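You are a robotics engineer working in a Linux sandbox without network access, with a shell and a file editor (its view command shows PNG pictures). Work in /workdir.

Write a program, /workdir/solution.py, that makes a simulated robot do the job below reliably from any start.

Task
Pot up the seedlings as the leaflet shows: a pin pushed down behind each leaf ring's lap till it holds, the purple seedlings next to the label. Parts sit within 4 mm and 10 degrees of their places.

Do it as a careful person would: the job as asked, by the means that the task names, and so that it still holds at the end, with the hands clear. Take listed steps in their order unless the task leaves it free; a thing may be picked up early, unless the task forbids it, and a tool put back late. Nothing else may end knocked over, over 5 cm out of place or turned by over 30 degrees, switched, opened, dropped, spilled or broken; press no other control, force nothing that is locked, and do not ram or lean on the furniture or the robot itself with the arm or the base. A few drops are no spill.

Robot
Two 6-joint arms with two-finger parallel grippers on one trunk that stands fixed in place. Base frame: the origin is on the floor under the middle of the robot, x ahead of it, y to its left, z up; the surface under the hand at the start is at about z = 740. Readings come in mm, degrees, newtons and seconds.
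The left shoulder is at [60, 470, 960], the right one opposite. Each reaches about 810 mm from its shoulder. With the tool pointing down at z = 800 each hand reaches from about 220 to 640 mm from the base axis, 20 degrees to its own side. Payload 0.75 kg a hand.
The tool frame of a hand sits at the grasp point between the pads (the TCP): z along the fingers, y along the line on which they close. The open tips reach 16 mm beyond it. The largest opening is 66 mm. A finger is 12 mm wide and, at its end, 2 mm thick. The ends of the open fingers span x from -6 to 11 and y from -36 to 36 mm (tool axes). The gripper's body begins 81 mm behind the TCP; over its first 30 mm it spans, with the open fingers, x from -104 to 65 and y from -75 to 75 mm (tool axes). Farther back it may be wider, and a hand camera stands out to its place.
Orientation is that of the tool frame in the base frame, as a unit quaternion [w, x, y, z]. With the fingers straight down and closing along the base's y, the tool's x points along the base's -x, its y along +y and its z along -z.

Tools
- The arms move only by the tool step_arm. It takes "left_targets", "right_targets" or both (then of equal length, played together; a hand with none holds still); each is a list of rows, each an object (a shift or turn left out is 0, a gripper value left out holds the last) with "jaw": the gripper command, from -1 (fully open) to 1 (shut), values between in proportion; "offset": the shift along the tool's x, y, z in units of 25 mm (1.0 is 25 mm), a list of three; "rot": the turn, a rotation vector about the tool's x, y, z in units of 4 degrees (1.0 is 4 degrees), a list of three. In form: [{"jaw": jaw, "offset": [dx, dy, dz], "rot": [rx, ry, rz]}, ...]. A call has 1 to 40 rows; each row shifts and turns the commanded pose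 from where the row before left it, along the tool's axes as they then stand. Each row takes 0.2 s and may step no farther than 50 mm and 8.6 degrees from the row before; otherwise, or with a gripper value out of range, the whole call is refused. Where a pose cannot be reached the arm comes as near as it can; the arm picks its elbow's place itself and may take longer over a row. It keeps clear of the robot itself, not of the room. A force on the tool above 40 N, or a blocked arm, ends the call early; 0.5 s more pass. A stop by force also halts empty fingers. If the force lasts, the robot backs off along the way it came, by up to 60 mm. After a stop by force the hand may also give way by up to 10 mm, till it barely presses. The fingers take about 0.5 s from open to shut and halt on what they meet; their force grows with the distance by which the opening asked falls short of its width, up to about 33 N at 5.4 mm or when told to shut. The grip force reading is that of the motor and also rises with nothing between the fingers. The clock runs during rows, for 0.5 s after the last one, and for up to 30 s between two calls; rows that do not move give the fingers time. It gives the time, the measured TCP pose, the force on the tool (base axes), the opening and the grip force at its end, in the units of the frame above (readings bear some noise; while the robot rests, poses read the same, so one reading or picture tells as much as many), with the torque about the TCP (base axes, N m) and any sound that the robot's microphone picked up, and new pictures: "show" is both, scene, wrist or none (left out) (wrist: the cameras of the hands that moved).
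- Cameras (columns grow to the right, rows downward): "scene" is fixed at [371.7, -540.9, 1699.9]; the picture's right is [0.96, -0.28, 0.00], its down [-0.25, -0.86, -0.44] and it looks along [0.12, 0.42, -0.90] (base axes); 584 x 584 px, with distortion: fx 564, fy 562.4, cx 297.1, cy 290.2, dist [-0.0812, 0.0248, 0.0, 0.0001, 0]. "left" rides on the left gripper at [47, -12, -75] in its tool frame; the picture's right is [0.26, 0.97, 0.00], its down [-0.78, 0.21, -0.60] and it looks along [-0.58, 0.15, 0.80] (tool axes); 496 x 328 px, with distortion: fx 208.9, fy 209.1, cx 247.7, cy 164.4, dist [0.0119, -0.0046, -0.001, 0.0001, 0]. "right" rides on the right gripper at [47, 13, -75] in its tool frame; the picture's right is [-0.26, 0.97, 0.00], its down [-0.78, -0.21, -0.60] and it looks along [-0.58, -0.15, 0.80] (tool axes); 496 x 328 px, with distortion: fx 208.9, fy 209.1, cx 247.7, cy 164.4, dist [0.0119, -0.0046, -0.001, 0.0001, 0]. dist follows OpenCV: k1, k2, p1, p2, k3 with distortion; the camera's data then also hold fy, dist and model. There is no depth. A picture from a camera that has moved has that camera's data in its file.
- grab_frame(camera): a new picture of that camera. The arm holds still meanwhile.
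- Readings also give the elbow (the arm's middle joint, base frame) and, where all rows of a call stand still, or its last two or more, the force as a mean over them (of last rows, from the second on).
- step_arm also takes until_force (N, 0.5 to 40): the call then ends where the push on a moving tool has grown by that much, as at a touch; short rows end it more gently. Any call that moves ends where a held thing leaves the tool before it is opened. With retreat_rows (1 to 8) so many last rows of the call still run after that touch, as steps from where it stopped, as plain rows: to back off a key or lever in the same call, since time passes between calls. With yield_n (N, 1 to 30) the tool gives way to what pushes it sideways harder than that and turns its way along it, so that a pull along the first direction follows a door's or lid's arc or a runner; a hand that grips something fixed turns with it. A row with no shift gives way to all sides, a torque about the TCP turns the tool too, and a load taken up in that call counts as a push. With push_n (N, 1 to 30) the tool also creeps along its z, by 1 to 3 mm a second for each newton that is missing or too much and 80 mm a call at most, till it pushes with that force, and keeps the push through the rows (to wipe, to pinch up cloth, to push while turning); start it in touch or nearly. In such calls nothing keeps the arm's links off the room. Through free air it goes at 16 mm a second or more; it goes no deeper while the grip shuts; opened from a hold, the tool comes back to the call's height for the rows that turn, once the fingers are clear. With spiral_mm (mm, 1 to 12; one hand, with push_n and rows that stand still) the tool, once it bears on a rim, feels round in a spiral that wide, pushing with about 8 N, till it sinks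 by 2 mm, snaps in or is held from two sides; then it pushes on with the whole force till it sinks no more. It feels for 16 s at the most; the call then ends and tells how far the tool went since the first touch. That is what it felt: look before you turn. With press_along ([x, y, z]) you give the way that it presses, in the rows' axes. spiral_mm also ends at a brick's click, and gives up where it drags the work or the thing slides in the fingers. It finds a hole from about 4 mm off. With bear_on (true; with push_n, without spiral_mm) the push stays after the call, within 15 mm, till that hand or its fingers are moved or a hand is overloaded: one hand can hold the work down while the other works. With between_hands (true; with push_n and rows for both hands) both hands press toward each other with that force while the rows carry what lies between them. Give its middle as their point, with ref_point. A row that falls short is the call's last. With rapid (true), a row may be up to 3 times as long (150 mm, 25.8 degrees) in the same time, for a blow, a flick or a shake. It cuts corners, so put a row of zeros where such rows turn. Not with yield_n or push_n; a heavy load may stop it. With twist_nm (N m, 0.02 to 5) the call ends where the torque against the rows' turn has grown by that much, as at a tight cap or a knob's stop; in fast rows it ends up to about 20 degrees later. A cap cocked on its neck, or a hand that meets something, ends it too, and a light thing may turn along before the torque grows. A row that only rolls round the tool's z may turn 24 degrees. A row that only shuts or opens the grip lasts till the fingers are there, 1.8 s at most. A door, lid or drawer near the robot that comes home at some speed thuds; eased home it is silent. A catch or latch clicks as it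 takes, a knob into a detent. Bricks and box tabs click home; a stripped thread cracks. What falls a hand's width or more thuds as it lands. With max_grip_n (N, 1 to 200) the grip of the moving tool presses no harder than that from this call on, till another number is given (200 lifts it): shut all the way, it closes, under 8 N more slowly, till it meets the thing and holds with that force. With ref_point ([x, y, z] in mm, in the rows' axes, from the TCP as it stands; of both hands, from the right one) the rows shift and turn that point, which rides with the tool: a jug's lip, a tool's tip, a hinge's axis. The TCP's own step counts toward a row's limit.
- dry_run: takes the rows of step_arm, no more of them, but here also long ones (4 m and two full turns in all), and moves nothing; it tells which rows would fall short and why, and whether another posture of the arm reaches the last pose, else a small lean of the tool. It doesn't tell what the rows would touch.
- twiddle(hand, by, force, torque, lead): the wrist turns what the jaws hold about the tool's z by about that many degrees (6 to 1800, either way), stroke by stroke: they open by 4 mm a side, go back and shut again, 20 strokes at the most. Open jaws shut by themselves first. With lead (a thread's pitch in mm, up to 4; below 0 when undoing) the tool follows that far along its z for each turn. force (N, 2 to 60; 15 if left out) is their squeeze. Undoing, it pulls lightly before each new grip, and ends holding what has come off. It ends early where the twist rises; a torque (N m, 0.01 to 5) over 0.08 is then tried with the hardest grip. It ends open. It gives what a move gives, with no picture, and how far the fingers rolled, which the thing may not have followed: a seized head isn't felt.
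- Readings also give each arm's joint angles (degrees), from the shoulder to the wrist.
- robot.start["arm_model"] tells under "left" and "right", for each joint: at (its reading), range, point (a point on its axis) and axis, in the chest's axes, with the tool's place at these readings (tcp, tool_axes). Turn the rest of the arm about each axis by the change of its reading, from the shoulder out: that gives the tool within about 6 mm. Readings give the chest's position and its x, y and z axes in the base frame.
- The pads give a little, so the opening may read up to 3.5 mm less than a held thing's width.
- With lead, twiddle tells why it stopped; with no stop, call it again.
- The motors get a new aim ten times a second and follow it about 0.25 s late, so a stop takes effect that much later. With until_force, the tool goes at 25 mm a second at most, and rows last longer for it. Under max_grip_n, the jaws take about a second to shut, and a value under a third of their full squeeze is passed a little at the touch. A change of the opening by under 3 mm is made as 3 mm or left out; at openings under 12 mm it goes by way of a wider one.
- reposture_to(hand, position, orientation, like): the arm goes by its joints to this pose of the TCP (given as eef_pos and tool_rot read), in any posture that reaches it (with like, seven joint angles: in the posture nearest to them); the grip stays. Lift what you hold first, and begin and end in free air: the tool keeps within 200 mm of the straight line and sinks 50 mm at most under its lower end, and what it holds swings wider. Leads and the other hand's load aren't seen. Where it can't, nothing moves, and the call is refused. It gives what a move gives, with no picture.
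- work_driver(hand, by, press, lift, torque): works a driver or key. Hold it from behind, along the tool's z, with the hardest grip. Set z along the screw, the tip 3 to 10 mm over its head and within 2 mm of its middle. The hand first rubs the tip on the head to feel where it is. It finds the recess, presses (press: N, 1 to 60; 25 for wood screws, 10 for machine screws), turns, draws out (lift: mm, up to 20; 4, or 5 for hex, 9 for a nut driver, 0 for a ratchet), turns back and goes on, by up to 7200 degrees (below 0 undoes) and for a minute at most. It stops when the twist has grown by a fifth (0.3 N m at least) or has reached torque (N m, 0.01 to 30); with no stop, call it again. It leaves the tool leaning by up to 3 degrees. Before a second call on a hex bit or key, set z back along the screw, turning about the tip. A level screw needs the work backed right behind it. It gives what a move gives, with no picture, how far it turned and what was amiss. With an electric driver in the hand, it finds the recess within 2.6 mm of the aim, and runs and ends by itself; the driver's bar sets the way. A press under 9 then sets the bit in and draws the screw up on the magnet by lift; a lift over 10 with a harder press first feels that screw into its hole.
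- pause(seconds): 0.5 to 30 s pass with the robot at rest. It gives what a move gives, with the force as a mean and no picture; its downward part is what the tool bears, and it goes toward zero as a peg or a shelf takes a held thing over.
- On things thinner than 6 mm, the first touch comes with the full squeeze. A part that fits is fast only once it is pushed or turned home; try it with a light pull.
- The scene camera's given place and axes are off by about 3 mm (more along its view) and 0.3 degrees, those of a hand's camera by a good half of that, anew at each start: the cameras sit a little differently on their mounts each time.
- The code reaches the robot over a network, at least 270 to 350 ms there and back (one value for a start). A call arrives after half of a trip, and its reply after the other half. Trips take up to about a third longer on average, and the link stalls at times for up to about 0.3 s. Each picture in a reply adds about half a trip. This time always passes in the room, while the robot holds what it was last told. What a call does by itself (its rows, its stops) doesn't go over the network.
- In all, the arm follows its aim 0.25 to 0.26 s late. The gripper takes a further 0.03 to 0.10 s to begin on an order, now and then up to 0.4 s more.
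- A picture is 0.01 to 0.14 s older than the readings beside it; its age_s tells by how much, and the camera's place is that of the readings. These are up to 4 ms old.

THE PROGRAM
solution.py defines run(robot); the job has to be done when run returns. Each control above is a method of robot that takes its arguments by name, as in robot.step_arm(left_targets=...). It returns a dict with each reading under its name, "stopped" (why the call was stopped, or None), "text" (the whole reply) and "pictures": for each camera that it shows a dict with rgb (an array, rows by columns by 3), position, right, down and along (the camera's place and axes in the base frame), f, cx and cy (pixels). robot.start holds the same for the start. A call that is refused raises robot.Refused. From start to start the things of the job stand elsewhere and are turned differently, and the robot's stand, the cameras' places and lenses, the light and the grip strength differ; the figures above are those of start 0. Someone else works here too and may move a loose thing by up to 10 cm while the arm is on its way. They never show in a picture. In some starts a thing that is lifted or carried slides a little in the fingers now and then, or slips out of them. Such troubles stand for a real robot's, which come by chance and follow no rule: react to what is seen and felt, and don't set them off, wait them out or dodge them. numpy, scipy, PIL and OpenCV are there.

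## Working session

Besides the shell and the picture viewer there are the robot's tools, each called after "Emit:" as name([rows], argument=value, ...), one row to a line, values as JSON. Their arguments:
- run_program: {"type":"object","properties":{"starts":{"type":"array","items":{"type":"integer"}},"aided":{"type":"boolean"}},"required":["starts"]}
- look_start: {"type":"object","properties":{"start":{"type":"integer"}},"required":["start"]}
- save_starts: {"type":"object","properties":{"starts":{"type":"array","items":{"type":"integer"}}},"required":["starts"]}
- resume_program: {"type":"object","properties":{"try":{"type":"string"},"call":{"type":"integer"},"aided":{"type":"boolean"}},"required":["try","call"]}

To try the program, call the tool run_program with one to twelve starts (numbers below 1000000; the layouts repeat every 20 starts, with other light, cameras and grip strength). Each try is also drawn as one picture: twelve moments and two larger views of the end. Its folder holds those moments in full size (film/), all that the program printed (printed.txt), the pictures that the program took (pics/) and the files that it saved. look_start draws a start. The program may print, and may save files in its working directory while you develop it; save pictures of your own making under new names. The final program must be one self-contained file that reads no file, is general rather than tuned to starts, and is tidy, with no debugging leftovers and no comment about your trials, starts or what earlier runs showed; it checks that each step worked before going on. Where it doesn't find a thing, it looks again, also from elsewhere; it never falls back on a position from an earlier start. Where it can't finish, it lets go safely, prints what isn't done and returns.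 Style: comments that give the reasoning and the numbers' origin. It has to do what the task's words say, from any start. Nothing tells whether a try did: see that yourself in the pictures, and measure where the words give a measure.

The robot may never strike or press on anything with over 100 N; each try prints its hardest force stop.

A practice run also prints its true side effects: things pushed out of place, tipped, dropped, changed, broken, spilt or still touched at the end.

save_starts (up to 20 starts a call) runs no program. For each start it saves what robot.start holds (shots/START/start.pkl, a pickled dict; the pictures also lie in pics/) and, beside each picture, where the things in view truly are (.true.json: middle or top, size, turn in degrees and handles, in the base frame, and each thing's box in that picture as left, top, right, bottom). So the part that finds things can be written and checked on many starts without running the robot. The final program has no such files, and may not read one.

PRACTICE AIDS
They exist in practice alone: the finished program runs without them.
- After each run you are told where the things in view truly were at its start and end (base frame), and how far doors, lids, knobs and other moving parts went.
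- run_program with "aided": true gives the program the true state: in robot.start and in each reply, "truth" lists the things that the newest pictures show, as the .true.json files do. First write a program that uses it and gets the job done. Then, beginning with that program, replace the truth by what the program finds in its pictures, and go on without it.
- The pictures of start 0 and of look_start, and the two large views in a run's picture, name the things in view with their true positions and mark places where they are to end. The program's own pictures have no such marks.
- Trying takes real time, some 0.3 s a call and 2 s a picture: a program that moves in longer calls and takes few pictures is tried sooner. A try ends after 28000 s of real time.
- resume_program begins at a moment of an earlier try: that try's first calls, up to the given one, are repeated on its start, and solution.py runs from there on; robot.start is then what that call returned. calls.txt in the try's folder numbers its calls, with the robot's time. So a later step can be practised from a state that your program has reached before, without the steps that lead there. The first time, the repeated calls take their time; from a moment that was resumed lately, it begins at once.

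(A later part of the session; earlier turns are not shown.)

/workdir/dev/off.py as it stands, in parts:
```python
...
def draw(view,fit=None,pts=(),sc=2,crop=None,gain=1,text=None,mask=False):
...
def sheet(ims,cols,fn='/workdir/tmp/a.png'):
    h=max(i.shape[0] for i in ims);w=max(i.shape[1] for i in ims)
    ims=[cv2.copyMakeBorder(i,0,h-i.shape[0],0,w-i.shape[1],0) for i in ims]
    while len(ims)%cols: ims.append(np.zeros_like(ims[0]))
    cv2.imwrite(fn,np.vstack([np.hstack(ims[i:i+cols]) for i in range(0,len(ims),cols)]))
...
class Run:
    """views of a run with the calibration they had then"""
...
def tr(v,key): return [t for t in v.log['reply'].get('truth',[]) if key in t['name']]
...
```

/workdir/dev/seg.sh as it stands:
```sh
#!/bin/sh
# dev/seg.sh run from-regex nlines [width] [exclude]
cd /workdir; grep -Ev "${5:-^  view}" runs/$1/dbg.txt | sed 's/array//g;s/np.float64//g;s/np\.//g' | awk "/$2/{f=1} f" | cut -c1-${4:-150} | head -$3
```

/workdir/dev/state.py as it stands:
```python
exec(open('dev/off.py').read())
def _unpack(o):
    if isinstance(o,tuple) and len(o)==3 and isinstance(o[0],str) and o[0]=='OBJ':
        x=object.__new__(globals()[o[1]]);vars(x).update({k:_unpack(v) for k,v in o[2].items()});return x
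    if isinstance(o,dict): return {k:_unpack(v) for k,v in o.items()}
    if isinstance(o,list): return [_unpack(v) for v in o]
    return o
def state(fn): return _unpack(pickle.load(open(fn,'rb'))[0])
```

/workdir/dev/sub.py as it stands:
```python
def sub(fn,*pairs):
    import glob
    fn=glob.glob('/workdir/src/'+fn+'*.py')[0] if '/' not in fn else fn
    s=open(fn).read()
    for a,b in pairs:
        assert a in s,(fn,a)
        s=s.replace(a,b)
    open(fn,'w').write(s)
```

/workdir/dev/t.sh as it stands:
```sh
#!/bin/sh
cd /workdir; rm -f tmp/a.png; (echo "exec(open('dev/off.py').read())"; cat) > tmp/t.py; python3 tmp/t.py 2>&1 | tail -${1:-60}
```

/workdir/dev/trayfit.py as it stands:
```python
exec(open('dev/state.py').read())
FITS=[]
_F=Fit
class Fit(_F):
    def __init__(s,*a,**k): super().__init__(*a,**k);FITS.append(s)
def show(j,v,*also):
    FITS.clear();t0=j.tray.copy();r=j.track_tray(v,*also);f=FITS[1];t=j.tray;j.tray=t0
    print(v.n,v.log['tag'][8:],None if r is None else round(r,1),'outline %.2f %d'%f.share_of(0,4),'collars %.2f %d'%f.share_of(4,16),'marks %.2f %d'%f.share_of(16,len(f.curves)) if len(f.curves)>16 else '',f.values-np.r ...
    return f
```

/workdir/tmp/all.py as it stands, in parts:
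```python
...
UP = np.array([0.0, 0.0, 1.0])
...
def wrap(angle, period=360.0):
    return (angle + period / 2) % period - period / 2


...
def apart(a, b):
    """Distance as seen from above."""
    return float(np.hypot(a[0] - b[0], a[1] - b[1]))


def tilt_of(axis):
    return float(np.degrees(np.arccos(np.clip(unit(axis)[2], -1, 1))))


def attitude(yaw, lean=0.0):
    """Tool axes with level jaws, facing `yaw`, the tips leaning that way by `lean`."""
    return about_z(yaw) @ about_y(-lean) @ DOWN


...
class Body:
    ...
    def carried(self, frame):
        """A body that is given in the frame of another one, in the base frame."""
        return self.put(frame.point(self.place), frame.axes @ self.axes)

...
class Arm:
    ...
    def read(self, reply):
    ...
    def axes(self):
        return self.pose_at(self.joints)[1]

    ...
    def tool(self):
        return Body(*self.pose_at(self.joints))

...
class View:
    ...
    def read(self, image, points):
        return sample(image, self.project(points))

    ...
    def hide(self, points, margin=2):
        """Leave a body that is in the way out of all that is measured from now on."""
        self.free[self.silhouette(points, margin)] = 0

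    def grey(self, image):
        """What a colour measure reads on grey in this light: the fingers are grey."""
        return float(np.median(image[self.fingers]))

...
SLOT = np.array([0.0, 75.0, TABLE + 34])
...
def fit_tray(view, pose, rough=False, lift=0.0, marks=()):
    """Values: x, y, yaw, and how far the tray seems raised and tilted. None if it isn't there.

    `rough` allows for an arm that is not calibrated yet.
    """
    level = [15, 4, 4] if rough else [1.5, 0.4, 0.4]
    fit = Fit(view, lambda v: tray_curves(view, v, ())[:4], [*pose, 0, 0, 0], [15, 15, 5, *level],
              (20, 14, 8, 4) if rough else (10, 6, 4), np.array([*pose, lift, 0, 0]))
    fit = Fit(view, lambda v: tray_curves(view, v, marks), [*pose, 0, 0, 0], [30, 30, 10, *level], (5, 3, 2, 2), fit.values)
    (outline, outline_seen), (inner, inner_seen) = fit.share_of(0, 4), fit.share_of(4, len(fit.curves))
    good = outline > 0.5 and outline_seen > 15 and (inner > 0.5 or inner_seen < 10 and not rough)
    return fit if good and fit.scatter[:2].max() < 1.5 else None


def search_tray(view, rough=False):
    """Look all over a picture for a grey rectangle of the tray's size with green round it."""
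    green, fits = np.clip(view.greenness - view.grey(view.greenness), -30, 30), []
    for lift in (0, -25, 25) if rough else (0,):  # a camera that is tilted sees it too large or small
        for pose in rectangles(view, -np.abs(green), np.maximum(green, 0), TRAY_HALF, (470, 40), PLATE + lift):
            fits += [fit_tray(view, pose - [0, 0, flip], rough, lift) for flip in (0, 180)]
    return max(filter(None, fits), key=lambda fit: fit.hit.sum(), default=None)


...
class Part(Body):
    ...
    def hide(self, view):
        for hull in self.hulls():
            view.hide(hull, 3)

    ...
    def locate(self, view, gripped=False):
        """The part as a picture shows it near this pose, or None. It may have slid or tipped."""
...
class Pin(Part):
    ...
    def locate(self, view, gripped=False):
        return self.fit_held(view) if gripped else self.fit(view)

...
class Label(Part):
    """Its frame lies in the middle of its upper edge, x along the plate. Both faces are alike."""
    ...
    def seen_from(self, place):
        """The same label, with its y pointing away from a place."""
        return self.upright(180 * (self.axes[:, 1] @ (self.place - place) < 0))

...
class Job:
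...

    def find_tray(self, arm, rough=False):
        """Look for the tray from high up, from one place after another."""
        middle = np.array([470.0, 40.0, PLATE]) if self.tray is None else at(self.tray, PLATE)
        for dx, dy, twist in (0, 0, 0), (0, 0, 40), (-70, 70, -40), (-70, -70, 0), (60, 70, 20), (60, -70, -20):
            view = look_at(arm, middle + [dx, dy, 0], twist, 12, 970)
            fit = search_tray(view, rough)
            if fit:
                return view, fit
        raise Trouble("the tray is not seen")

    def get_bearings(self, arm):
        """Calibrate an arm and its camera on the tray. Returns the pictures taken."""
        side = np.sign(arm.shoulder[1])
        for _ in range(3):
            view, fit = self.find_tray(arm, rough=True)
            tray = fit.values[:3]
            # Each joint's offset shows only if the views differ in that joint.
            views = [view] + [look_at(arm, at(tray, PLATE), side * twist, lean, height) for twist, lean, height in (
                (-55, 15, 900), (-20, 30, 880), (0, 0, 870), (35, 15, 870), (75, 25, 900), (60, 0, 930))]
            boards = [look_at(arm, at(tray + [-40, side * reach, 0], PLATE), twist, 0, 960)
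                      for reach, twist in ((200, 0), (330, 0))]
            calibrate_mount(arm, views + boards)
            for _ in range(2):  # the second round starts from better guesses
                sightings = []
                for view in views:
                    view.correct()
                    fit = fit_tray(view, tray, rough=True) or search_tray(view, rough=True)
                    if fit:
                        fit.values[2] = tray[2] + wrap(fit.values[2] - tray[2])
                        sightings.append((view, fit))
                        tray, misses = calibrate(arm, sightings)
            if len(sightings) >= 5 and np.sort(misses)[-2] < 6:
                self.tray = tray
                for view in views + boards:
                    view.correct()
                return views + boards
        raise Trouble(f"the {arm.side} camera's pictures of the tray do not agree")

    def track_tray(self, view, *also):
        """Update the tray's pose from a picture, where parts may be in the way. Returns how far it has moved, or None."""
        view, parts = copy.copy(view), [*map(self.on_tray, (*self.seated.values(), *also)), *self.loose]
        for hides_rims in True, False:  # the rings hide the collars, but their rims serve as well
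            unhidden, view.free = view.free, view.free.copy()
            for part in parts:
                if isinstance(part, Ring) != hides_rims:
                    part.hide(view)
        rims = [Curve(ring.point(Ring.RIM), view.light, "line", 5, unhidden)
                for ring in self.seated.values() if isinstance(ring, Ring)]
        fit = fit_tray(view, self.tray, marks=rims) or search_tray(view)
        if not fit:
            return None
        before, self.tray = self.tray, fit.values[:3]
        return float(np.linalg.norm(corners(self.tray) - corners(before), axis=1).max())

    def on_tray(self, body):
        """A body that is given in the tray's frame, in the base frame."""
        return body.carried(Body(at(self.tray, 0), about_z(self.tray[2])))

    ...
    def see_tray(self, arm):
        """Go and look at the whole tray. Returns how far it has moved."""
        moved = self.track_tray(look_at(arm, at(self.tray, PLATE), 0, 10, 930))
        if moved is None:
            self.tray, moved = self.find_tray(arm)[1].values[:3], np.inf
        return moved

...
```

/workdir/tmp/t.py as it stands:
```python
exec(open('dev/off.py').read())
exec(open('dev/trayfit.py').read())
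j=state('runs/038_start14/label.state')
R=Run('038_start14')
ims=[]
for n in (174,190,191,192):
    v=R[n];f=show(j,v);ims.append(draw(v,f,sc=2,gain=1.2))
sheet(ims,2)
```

View /workdir/tmp/a.png

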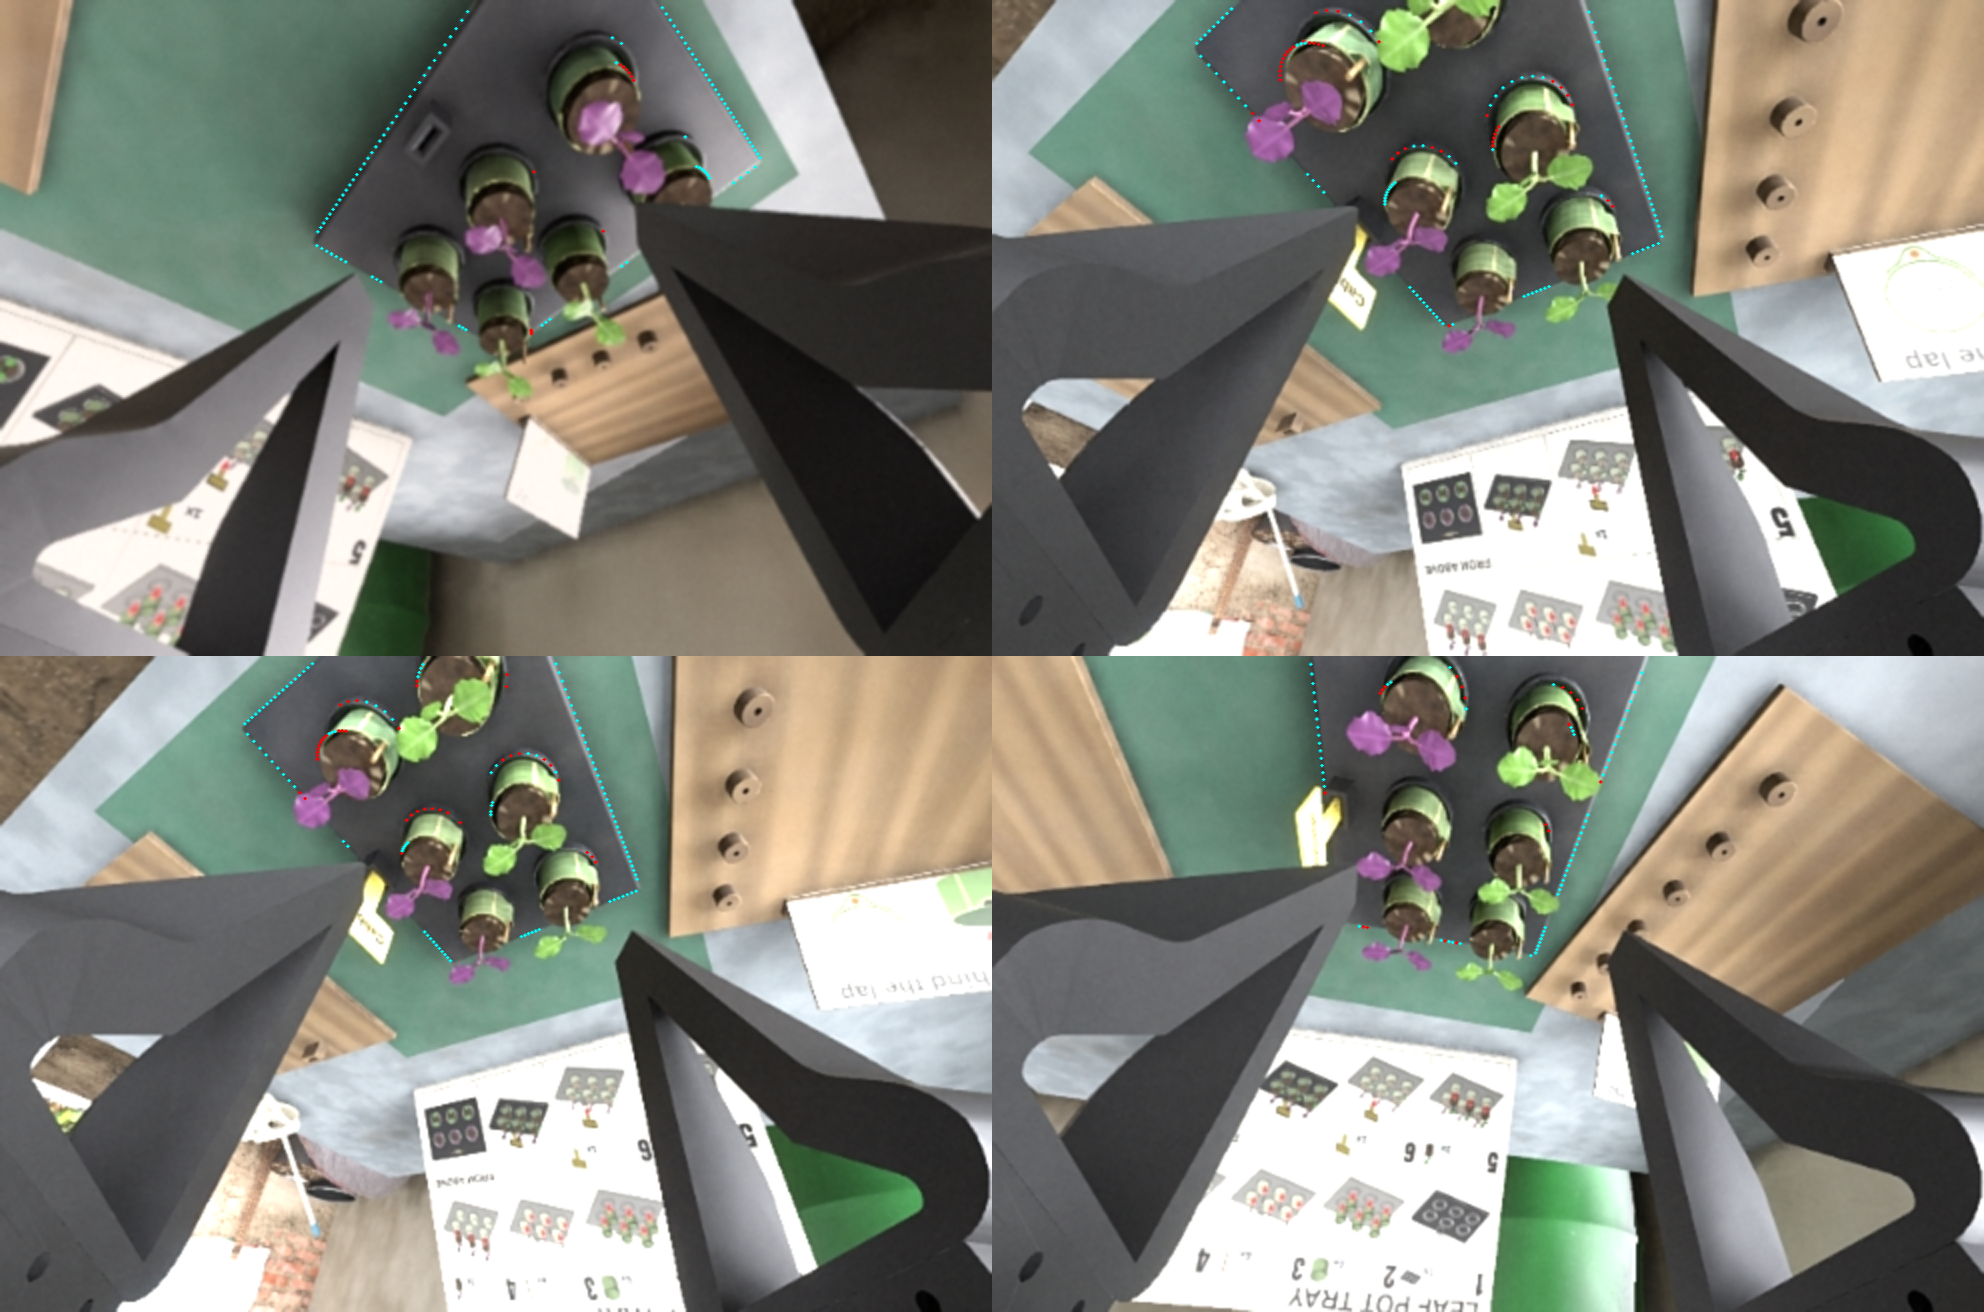

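```bash
cd /workdir && cat > tmp/ed.py <<'E'
exec(open('dev/sub.py').read())
sub('s4',
('''    good = outline > 0.5 and outline_seen > 15 and (inner > 0.5 or inner_seen < 10 and not rough)
''','''    # The collars tell front from back. Once that is known they may be hidden, if the outline is clear.
    plain = not rough and (inner_seen < 10 or outline > 0.8 and outline_seen > 30)
    good = outline > 0.5 and outline_seen > 15 and (inner > 0.5 or plain)
'''),
('''def search_tray(view, rough=False):
    """Look all over a picture for a grey rectangle of the tray's size with green round it."""
    green, fits = np.clip(view.greenness - view.grey(view.greenness), -30, 30), []
''','''def search_tray(view, yaw=None):
    """Look all over a picture for a grey rectangle of the tray's size with green round it.

    `yaw` is the turn that it had before; without it, the arm is taken as not calibrated yet.
    """
    green, fits, rough = np.clip(view.greenness - view.grey(view.greenness), -30, 30), [], yaw is None
'''),
('''            fits += [fit_tray(view, pose - [0, 0, flip], rough, lift) for flip in (0, 180)]
''','''            yaws = (pose[2], pose[2] - 180) if rough else (yaw + wrap(pose[2] - yaw, 180),)
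            fits += [fit_tray(view, np.r_[pose[:2], one], rough, lift) for one in yaws]
'''))
sub('s8',
('''    def find_tray(self, arm, rough=False):''','''    def find_tray(self, arm, yaw=None):'''),
('''            fit = search_tray(view, rough)''','''            fit = search_tray(view, yaw)'''),
('''self.find_tray(arm, rough=True)''','''self.find_tray(arm)'''),
('''or search_tray(view, rough=True)''','''or search_tray(view)'''),
('''marks=rims) or search_tray(view)''','''marks=rims) or search_tray(view, self.tray[2])'''),
('''self.find_tray(arm)[1].values[:3], np.inf''','''self.find_tray(arm, self.tray[2])[1].values[:3], np.inf'''),
)
E
python3 tmp/ed.py; dev/t.sh 70 <<'E'
exec(open('dev/trayfit.py').read())
j=state('runs/038_start14/label.state')
R=Run('038_start14')
full=dict(j.seated)
import re as _re
txt=open('runs/038_start14/dbg.txt').read()
k=-1
for l in txt.splitlines():
    m=_re.match(r'## seedling (\d)',l)
    if m: k=int(m.group(1))
    m=_re.match(r'  view (\d+) (\S+)',l)
    if m and k>=0 and int(m.group(1))<193 and ('hover' in m.group(2) or 'check' in m.group(2) or 'see_tray' in m.group(2)):
        n=int(m.group(1));v=R[n]
        j.seated={a:b for a,b in full.items() if a[0] in('ring','pin') or a[0]=='seedling' and a[1]<k+('check' in m.group(2) or n>173) or n>188};j.loose=[]
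        if 'check' in m.group(2) or n>173: f=show(j,v)
E
```

```text
116 look_at/check 7.4 outline 0.64 61 collars 0.47 38 marks 0.94 196 [-4.65  3.7  -0.59  0.11  0.   -0.1 ] [0.13 0.13]
117 look_at/check 7.0 outline 0.69 101 collars 0.29 28 marks 0.92 212 [-4.69  2.84 -0.63 -0.37 -0.47 -0.31] [0.17 0.11]
160 look_at/check 8.8 outline 0.98 49 collars 0.59 17 marks 0.34 41 [-6.89  5.4  -0.02  0.39 -0.04  0.02] [0.16 0.26]
161 look_at/check 8.4 outline 0.94 36 collars 0.79 24 marks 0.55 31 [-6.76  4.3   0.17 -0.24 -0.21 -0.18] [0.22 0.32]
174 look_at/see_tray/seat_label 3.1 outline 1.00 91 collars 0.60 5 marks 0.47 17 [-1.02  0.04  0.9  -1.08  0.    0.04] [0.16 0.2 ]
183 carry/hover None outline 0.73 45 collars 0.25 4 marks 0.50 12 [-0.62  3.42  0.88 -1.04 -0.    0.04] [0.48 1.13]
184 look_at/see_tray/hover 3.0 outline 0.97 87 collars 0.33 3 marks 0.61 18 [-0.97  0.09  0.88 -0.68 -0.06  0.02] [0.18 0.22]
185 carry/hover None outline 0.78 41 collars 0.25 4 marks 0.16 31 [-1.23 -0.09  0.97 -1.15  0.01 -0.14] [0.29 0.91]
186 carry/hover None outline 0.70 46 collars 0.00 3 marks 0.58 12 [ 0.24  1.86  0.07 -0.56 -0.22  0.06] [0.25 0.43]
187 carry/hover None outline 0.73 44 collars 0.00 19 marks 0.18 50 [-0.81 -3.85  1.08 -1.4  -0.01 -0.03] [0.27 0.71]
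188 carry/hover 2.1 outline 0.97 64 collars 0.00 3 marks 0.57 14 [ 0.09  1.38  0.31 -0.86 -0.28  0.21] [0.26 0.37]
190 look_at/see_tray/inspect 6.6 outline 0.96 80 collars 0.47 32 marks 0.39 33 [-5.46  3.23  0.11  0.21 -0.24 -0.11] [0.19 0.16]
191 look_at/find_tray/see_tray 6.9 outline 0.98 90 collars 0.28 32 marks 0.52 31 [-5.65  3.51 -0.1  -0.25 -0.28  0.05] [0.19 0.2 ]
192 look_at/find_tray/see_tray 2.9 outline 0.91 65 collars 0.25 12 marks 0.56 9 [-1.29  2.13  0.18 -0.06 -0.08  0.43] [0.49 0.25]
```

```bash
cd /workdir && dev/t.sh 70 <<'E'
exec(open('dev/trayfit.py').read())
j=state('runs/038_start14/label.state')
R=Run('038_start14')
j.seated.pop(('label',0));j.loose=[]
ims=[]
for n in (183,185,186,187):
    v=R[n];l=j.on_tray(Label(SLOT+62*UP,np.eye(3))).seen_from(v.arm.shoulder)
    h=Label(Label.IN_HAND,attitude(90,tilt_of(-v.tool.axes[:,2])).T).carried(v.tool).locate(v,True);print(h and h.place)
    h and h.hide(v)
    f=show(j,v);ims.append(draw(v,f,sc=2,gain=1.3))
sheet(ims,2)
E
dev/seg.sh runs/038_start14 '## label' 75 170 'bear|trim'
```

```text
[437.78  28.14 896.22]
183 carry/hover 5.6 outline 0.97 35 collars 0.25 4 marks 1.00 6 [-0.63  3.45  0.9  -1.06 -0.    0.04] [0.47 1.12]
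[441.04  28.74 898.98]
185 carry/hover 5.6 outline 1.00 31 collars 0.33 3 marks 1.00 5 [-0.91  3.57  0.81 -1.16  0.01  0.05] [0.5  1.22]
[436.84  30.42 876.1 ]
186 carry/hover 2.0 outline 0.94 34 collars 0.00 3 marks 0.88 8 [ 0.24  1.86  0.07 -0.56 -0.22  0.06] [0.25 0.43]
[436.06  30.3  895.86]
187 carry/hover 5.7 outline 1.00 32 collars 0.50 2 marks 1.00 6 [-0.78  3.39  0.92 -1.17  0.02  0.07] [0.49 1.15]grep: runs/runs/038_start14/dbg.txt: No such file or directory
```

View /workdir/tmp/a.png

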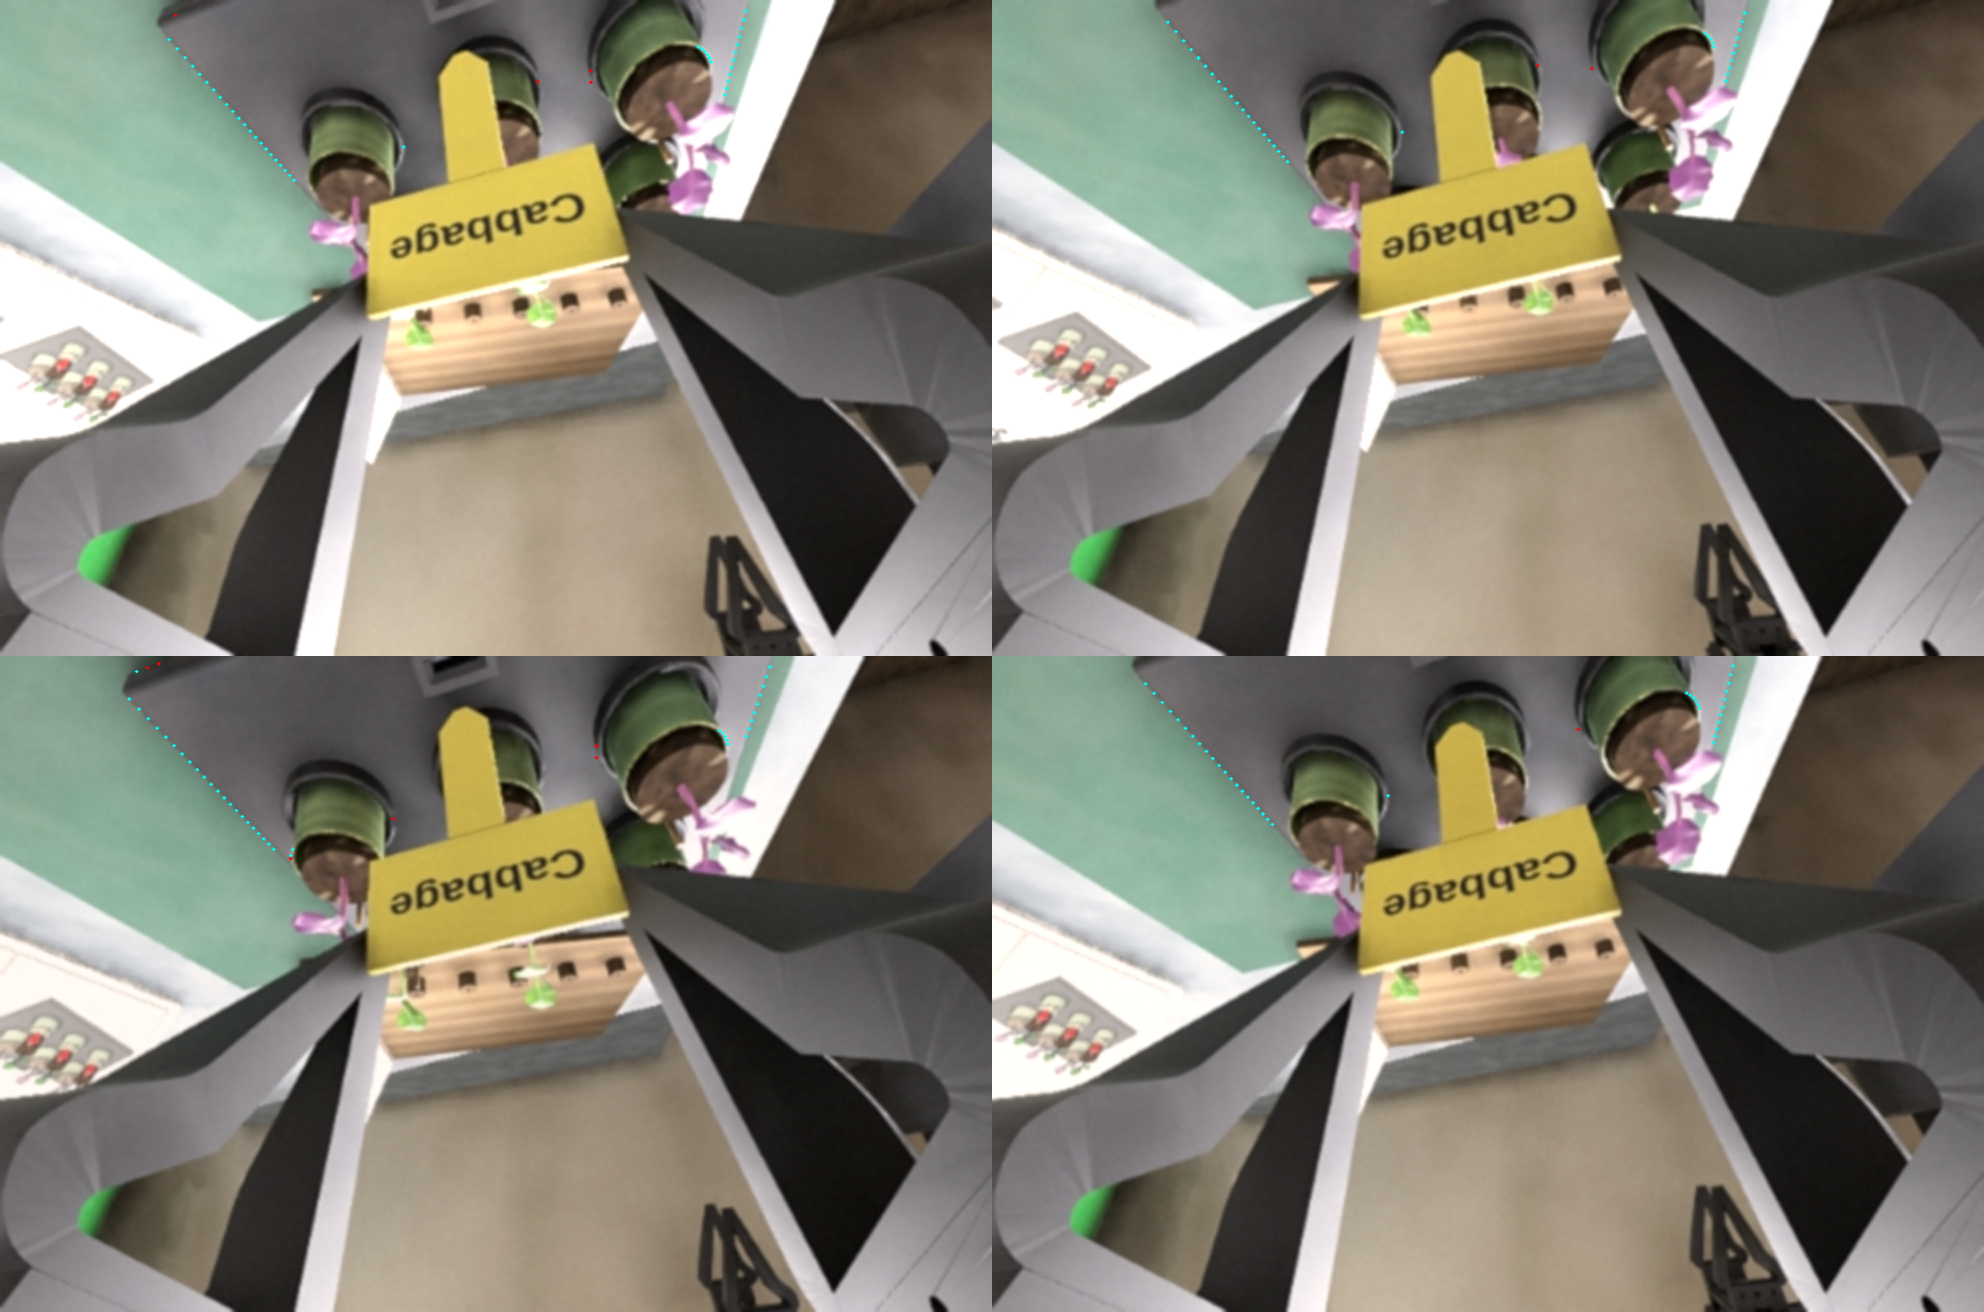

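```bash
cd /workdir && dev/seg.sh 038_start14 '## label' 50 170 'xxx'; dev/seg.sh 038_start15 '## label' 32 170 'xxx|find'
```

```text
## label 0 t=1445
  view 174 _follow/look_at/see_tray/seat_label t=1458
track_tray (7.1, ([ 435.2,  104.1, -179.2]))
  view 175 _follow/look_at/find t=1462
  view 176 _follow/look_at/find t=1465
  view 177 _follow/look_at/find t=1468
  view 178 _follow/look_at/find t=1472
  view 179 _follow/look_at/find t=1475
  view 180 _follow/look_at/find t=1479
  view 181 _follow/look_at/find t=1483
find ('label', None, (([ 604.5, -227.9,  830.6]), 89.5, 0.6), 1)
  view 182 _follow/take/seat_label t=1487
 trim [-0.39  1.09 -1.13] -> [-0.39  1.09 -1.13] 0.0s
take ('label', 'at', (([ 605.2, -227.1,  831.7]), -90.3, 0.0), 'true', ([601.0, -225.0, 789.0], -90.0, 2), 'lean 26', 'w', 55.6)
  view 183 _follow/carry/hover t=1501
carry (([ 4.6, -0. , -1.5]), ([0.7, 0. , 0.4]), 'sh 0.90', 'w', 55.6)
track_tray (None, ([ 435.2,  104.1, -179.2]))
  view 184 _follow/look_at/see_tray/hover t=1505
track_tray (0.6, ([ 435.4,  104. , -179. ]))
  view 185 _follow/carry/hover t=1510
carry (([ 4.5, -0.1, -1. ]), ([-0.3,  0.5,  0.9]), 'sh 0.92', 'w', 55.6)
track_tray (None, ([ 435.4,  104. , -179. ]))
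  view 186 _follow/carry/hover t=1513
carry (([ 4.6, -0.1, -1.4]), ([-0.5,  0.2, -0.4]), 'sh 0.90', 'w', 55.6)
track_tray (0.7, ([ 435.7,  104.3, -179.1]))
 trim [ -1.05  -0.38 -13.02] -> [ -1.06  -0.28 -13.02] 4.8s
  bear z 777.2 load 1.5 [-1.3 -2.5  9.2] lag 1.3 F 2.7 w 55.6
 trim [ 1.31  2.47 -9.17] -> [-0.82 -0.79 -9.11] 4.8s
  bear z 767.9 load 3.1 [-2.3 -3.8 -0.1] lag 2.6 F 3.2 w 55.6
press (False_, False, ([-2.1, -3.6,  0.9]))
FAILED label 0 the label has met the slot's edge
## label 0 t=1527
  view 187 _follow/carry/hover t=1531
carry (([ 5. ,  0.1, -1.5]), ([-3.4,  0.1,  0.4]), 'sh 0.92', 'w', 55.6)
track_tray (2.6, ([ 436.1,  105.7, -179.6]))
  view 188 _follow/carry/hover t=1533
carry (([ 5.3, -0. , -1.9]), ([-0.1, -0.4, -0.6]), 'sh 0.88', 'w', 55.6)
track_tray (1.3, ([ 436.6,  105.8, -179.9]))
 trim [  1.54   1.64 -11.24] -> [ -0.32  -0.91 -14.88] 4.8s
  bear z 777.8 load 1.5 [-1.  -2.1  9.8] lag -0.1 F 1.3 w 55.6
 trim [ 1.    2.14 -9.84] -> [-1.15 -0.39 -9.78] 4.8s
  bear z 772.1 load 1.5 [-2.3 -2.7  4.1] lag 0.2 F 0.2 w 55.6
 trim [ 2.27  2.66 -4.13] -> [-0.64  0.13 -3.56] 3.3s
  bear z 766.0 load 1.8 [-1.3 -2.1 -2. ] lag 0.8 F 2.4 w 55.6
press (True_, False, ([-1.1, -1.8, -1. ]))
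  bear z 761.4 load 1.5 [-0.4 -2.3  6.4] lag 0.2 F 2.4 w 55.6
  bear z 756.9 load 1.7 [-0.6 -2.9  1.9] lag 0.8 F 2.1 w 55.6
  bear z 754.6 load 2.4 [-0.3 -2.1 -0.4] lag 1.7 F 5.4 w 55.6
  bear z 754.2 load 3.5 [-0.   0.1 -0.8] lag 3.8 F 7.6 w 55.6
press (False_, False, ([0.2, 0.3, 0.2]))
## label 0 t=1310
  view 151 _follow/look_at/see_tray/seat_label t=1322
track_tray (3.4, ([ 387.4,   71.4, -179.1]))
  view 153 _follow/take/seat_label t=1330
 trim [1.27 0.38 0.98] -> [0.97 0.46 1.5 ] 3.2s
take ('label', 'at', (([ 542.8, -235.3,  831.7]), -85.4, 0.0), 'true', ([544.0, -234.0, 789.0], -84.0, 2), 'lean 2', 'w', 55.4)
  view 154 _follow/carry/hover t=1347
carry (([ 4.4, -0.2, -3.5]), ([ 0.3, -0.9,  0.3]), 'sh 0.96', 'w', 55.4)
track_tray (1.5, ([ 388.1,   72.4, -179. ]))
  view 155 _follow/carry/hover t=1349
carry (([ 4.6, -0.1, -3.9]), ([-0.5,  0.4,  0.2]), 'sh 0.99', 'w', 55.4)
track_tray (0.5, ([ 388.5,   72.6, -179. ]))
 trim [  1.26   1.24 -10.65] -> [ -1.62  -1.63 -13.1 ] 4.8s
  bear z 779.4 load 1.5 [-0.7 -0.6 11.4] lag 1.1 F 2.0 w 55.4
 trim [  0.72   0.64 -11.36] -> [ -0.38  -1.19 -13.11] 4.8s
  bear z 775.6 load 2.8 [-1.  -1.9  7.6] lag 1.5 F 3.6 w 55.4
 trim [ 1.03  1.87 -7.62] -> [ 0.13 -0.38 -8.17] 1.6s
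  bear z 768.0 load 3.3 [-2.1 -2.2 -0. ] lag 0.6 F 2.7 w 55.4
 trim [2.06 2.16 0.03] -> [-0.57  0.05  2.2 ] 1.6s
  bear z 760.5 load 2.3 [-0.5 -1.6 -7.5] lag 1.3 F 2.4 w 55.4
press (True_, False, ([-0.3, -1.4, -6.5]))
  bear z 757.0 load 1.5 [-0.1 -1.1  2. ] lag -0.2 F 3.2 w 55.4
  bear z 755.1 load 1.5 [ 0.1 -0.6  0.1] lag 1.1 F 4.4 w 55.4
  bear z 754.7 load 2.8 [-0.   0.3 -0.3] lag 2.1 F 7.2 w 55.4
press (False_, False, ([0.2, 0.6, 0.7]))
  view 156 _follow/let_go/seat_label t=1377
check ('label', 0, (([  0.1,  73.7, 835.8]), 179.9, 0.8), 'true', ([388.0, -1.0, 795.0], 2.0, 3), 'tray', [([385.0, 72.0, 757.0], -178.0)])
CHECKPOINT label t=1376.8
  view 157 _follow/look_at/see_tray/inspect t=1388
track_tray (None, ([ 387.8,   72.4, -179. ]))
  view 164 _follow/look_at/see_tray/inspect t=1422
track_tray (5.5, ([ 385.5,   68.9, -178.5]))
```

```bash
cd /workdir && for s in 11 16; do awk '/^## pin/{p=1} /^## seedl/{p=0} p' runs/038_start$s/dbg.txt | grep -v "^  view\|^carry\|^take\|track_tray\|SOUND" | awk '/^## /{c=1} c{print} /^press/{n++; if(n%1==0 && c==1){c=2}} /see_ring/{if(c==2){c=0}}' | cut -c1-130 | tail -42; echo; done
```

```text
  bear z 787.1 load 1.6 [ 0.3 -0.3  2.4] lag 0.3 F 3.2 w 1.3
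 trim [-0.28  0.31 -2.43] -> [-0.28  0.31 -2.43] 0.0s
  bear z 784.8 load 1.8 [0.2 0.9 0.1] lag 0.5 F 3.6 w 1.3
 trim [-0.21 -0.9  -0.06] -> [ 0.28 -0.41  0.91] 3.4s
  bear z 780.4 load 2.1 [-0.6  1.3 -4.3] lag 0.6 F 3.2 w 1.3
press (np.True_, False, array([-0.4,  1.1, -3.3]))
see_ring ((array([376.5,  39.1, 789.1]), -179.8, 3.3), np.False_, 'tip in ring', array([  0.3, -21. ,  -7.6]))
## pin 2 t=561
 trim [-0.51 -1.23 -0.39] -> [-0.65 -0.32 -0.45] 1.7s
see_ring ((array([444.9,  37.5, 787.9]), -177.9, 0.5), np.True_, 'tip in ring', array([ -0.6, -19.3,   7. ]))
 trim [-0.46  1.52 -9.95] -> [-0.97 -0.07 -9.63] 5.3s
  bear z 790.7 load 1.5 [-2.3  1.4  5.7] lag 0.2 F 2.6 w 1.3
 trim [ 2.32 -1.36 -5.66] -> [-0.16  0.15 -7.13] 3.4s
  bear z 787.8 load 1.8 [-1.3  0.1  2.7] lag 0.1 F 3.3 w 1.3
 trim [ 1.31 -0.07 -2.73] -> [ 0.1  -0.29 -3.25] 1.7s
  bear z 785.8 load 1.7 [0.4 0.8 0.7] lag 0.9 F 2.8 w 1.3
 trim [-0.43 -0.82 -0.71] -> [-0.12 -0.2  -0.52] 3.3s
  bear z 778.9 load 2.6 [-1.4  2.4 -6.2] lag -0.0 F 2.6 w 1.3
press (np.True_, False, array([-1.2,  2.2, -5.2]))
see_ring ((array([444.7,  40.3, 790.3]), -177.9, 8.3), False, 'tip in ring', array([  1.7, -22. ,  -8.5]))
## pin 2 t=602
check TROUBLE the ring sits 15.7 mm and 7 degrees off
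FAILED pin 2 the ring sits 15.7 mm and 7 degrees off
 trim [-2.3   1.67 -1.97] -> [ 0.12 -0.43 -0.07] 10.2s
## ring 2 t=649
find ('ring', None, (array([434.9,  41.7, 797.6]), -179.8, 7.3), 2)
FAILED ring 2 the ring is not seen clearly
## ring 2 t=686
find ('ring', None, (array([434.9,  41.7, 797.6]), -179.8, 7.3), 2)
FAILED ring 2 the ring is not seen clearly
## ring 2 t=730
find ('ring', None, (array([434.9,  41.7, 797.6]), -179.8, 7.3), 2)
FAILED ring 2 the ring is out of the left arm's reach
## ring 2 t=766
find ('ring', None, (array([434.9,  41.7, 797.6]), -179.8, 7.3), 2)
FAILED ring 2 the ring is not seen clearly
## ring 2 t=807
find ('ring', None, (array([434.9,  41.7, 797.6]), -179.8, 7.3), 2)
FAILED ring 2 the ring is not seen clearly
## ring 2 t=849
find ('ring', None, (array([434.9,  41.7, 797.6]), -179.8, 7.3), 2)
FAILED ring 2 the ring is not seen clearly

see_ring ((array([411.1,  82.8, 788.8]), -179.0, 0.7), False, 'tip in ring', array([ -0.5, -22.8,   8.5]))
 trim [ -0.22  -1.98 -11.55] -> [  0.89   0.13 -11.45] 5.1s
  bear z 794.0 load 1.5 [-0.4  0.9  7.9] lag -0.6 F 2.2 w 1.5
 trim [ 0.44 -0.91 -7.9 ] -> [-0.57  0.31 -7.08] 3.3s
  bear z 791.3 load 1.5 [0.  0.8 5.2] lag 0.6 F 2.7 w 1.5
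 trim [-0.02 -0.81 -5.19] -> [ 0.29 -0.91 -4.89] 5.0s
  bear z 788.3 load 2.2 [0.1 0.3 2.3] lag 1.9 F 3.9 w 1.5
 trim [-0.06 -0.26 -2.25] -> [-0.06 -0.26 -2.25] 0.0s
  bear z 781.5 load 3.8 [-2.5  1.7 -4.5] lag 0.4 F 2.9 w 1.5
press (np.True_, False, array([-2.2,  1.5, -3.5]))
see_ring ((array([410.2,  84.4, 790.2]), -179.0, 5.3), False, 'tip in ring', array([  1.4, -21.6,  -6.8]))
## pin 1 t=635
 trim [-0.31 -0.16 -0.33] -> [-0.31 -0.16 -0.33] 0.0s
see_ring ((array([479. ,  86.1, 788.5]), -177.9, 0.7), np.False_, 'tip in ring', array([  0.1, -20.8,   6.7]))
 trim [ 0.28  0.1  -9.71] -> [ 0.28  0.1  -9.71] 0.0s
  bear z 792.4 load 1.5 [-1.5  0.9  6.7] lag 2.2 F 2.4 w 1.0
 trim [ 1.52 -0.87 -6.71] -> [ 0.06  0.21 -3.79] 3.2s
  bear z 780.3 load 4.2 [-3.7  2.6 -5.4] lag 0.3 F 2.8 w 1.0
press (np.True_, False, array([-3.5,  2.4, -4.4]))
see_ring ((array([477.8,  89.1, 790.2]), -177.9, 10.3), False, 'tip in ring', array([  3.2, -22.1,  -6.4]))
## pin 1 t=660
check TROUBLE the ring sits 16.3 mm and 6 degrees off
FAILED pin 1 the ring sits 16.3 mm and 6 degrees off
 trim [ 0.43 -0.32 -1.14] -> [ 0.43 -0.32 -1.14] 0.0s
## ring 1 t=698
find ('ring', None, (array([468.1,  89.3, 798. ]), -177.5, 5.7), 2)
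FAILED ring 1 the ring is not seen clearly
## ring 1 t=730
find ('ring', None, (array([468.1,  89.3, 798. ]), -177.5, 5.7), 2)
FAILED ring 1 the ring is out of the left arm's reach
## ring 1 t=766
find ('ring', None, (array([468.1,  89.3, 798. ]), -177.5, 5.7), 2)
FAILED ring 1 the ring is not seen clearly
## ring 1 t=804
find ('ring', None, (array([468.1,  89.3, 798. ]), -177.5, 5.7), 2)
FAILED ring 1 the ring is out of the left arm's reach
## ring 1 t=840
find ('ring', None, (array([468.1,  89.3, 798. ]), -177.5, 5.7), 2)
FAILED ring 1 the ring is out of the left arm's reach
## ring 1 t=874
find ('ring', None, (array([468.1,  89.3, 798. ]), -177.5, 5.7), 2)
FAILED ring 1 the ring is out of the left arm's reach
```

```bash
cd /workdir && for s in 11 16; do grep -n "FAILED pin" -A22 runs/038_start$s/dbg.txt | grep "view\|FAILED\|##" | head -14| cut -c1-90; done; dev/t.sh <<'E'
import re as _re
ims=[]
for s in 11,16:
    R=Run(f'038_start{s}')
    L=open(f'runs/038_start{s}/dbg.txt').read().split('FAILED pin')[1]
    ns=[int(x) for x in _re.findall(r'view (\d+) _follow/take',L)][:5]
    for n in ns[:3]:
        v=R[n];t=min(tr(v,'ring'),key=lambda t:apart(t['centre'],v.tool.place));print(s,n,t['centre'],t['yaw'],t['tilt'],v.tool.place)
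        ims.append(draw(v,None,sc=2,crop=(90,0,400,230),gain=1.2,text=f'{s} {n}'))
sheet(ims,3)
E
```

```text
225:FAILED pin 2 the pin has missed the gap behind the lap
226-## pin 2 t=602
227-  view 79 _follow/carry/seat_pin t=605
229-  view 80 _follow/look_at/see_tray/seat_pin t=608
231-  view 81 _follow/look_at/check t=612
233-  view 82 _follow/look_at/check t=617
235-  view 83 _follow/look_at/check t=623
238:FAILED pin 2 the ring sits 15.7 mm and 7 degrees off
241-  view 84 _follow/let_go/put_back/work t=649
242-## ring 2 t=649
243-  view 85 _follow/look_at/find t=653
245-  view 86 _follow/take/seat_ring t=658
246-  view 87 _follow/take/seat_ring t=664
247-  view 88 _follow/take/seat_ring t=672
255:FAILED pin 1 the pin has missed the gap behind the lap
256-## pin 1 t=660
257-  view 84 _follow/carry/seat_pin t=663
259-  view 85 _follow/look_at/see_tray/seat_pin t=667
261-  view 86 _follow/look_at/check t=670
263-  view 87 _follow/look_at/check t=675
265-  view 88 _follow/look_at/check t=682
268:FAILED pin 1 the ring sits 16.3 mm and 6 degrees off
271-  view 89 _follow/let_go/put_back/work t=698
272-## ring 1 t=698
273-  view 90 _follow/look_at/find t=702
275-  view 91 _follow/take/seat_ring t=706
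276-  view 92 _follow/take/seat_ring t=713
277-  view 93 _follow/take/seat_ring t=720
Traceback (most recent call last):
  File "/workdir/tmp/t.py", line 11, in <module>
    sheet(ims,3)
    ~~~~~^^^^^^^
  File "<string>", line 30, in sheet
ValueError: max() iterable argument is empty
```

View /workdir/tmp/a.png

```text
The path /workdir/tmp/a.png does not exist. Please provide a valid path.
```

```bash
cd /workdir && dev/t.sh <<'E'
ims=[]
for s,ns in (11,(79,86,87,88)),(16,(84,91,92,93)):
    R=Run(f'038_start{s}')
    for n in ns:
        v=R[n];t=min(tr(v,'ring'),key=lambda t:apart(t['centre'],v.tool.place));print(s,n,t['centre'],t['yaw'],t['tilt'],v.tool.place)
        ims.append(draw(v,None,sc=2,crop=(120,0,370,200),gain=1.2,text=f'{s} {n}'))
sheet(ims,4)
E
```

```text
11 79 [446.0, 52.0, 814.0] -174.0 7 [445.37  63.55 867.91]
11 86 [379.0, 47.0, 771.0] 179.0 0 [432.94  39.77 839.7 ]
11 87 [379.0, 47.0, 771.0] 179.0 0 [449.35  44.   839.79]
11 88 [379.0, 47.0, 771.0] 179.0 0 [443.25  46.34 834.2 ]
16 84 [484.0, 90.0, 813.0] -170.0 10 [481.09 112.63 867.83]
16 91 [410.0, 83.0, 771.0] 180.0 0 [468.01  86.85 845.11]
16 92 [479.0, 154.0, 771.0] -179.0 0 [477.14  94.02 837.65]
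16 93 [479.0, 154.0, 771.0] -179.0 0 [473.58  90.83 837.78]
```

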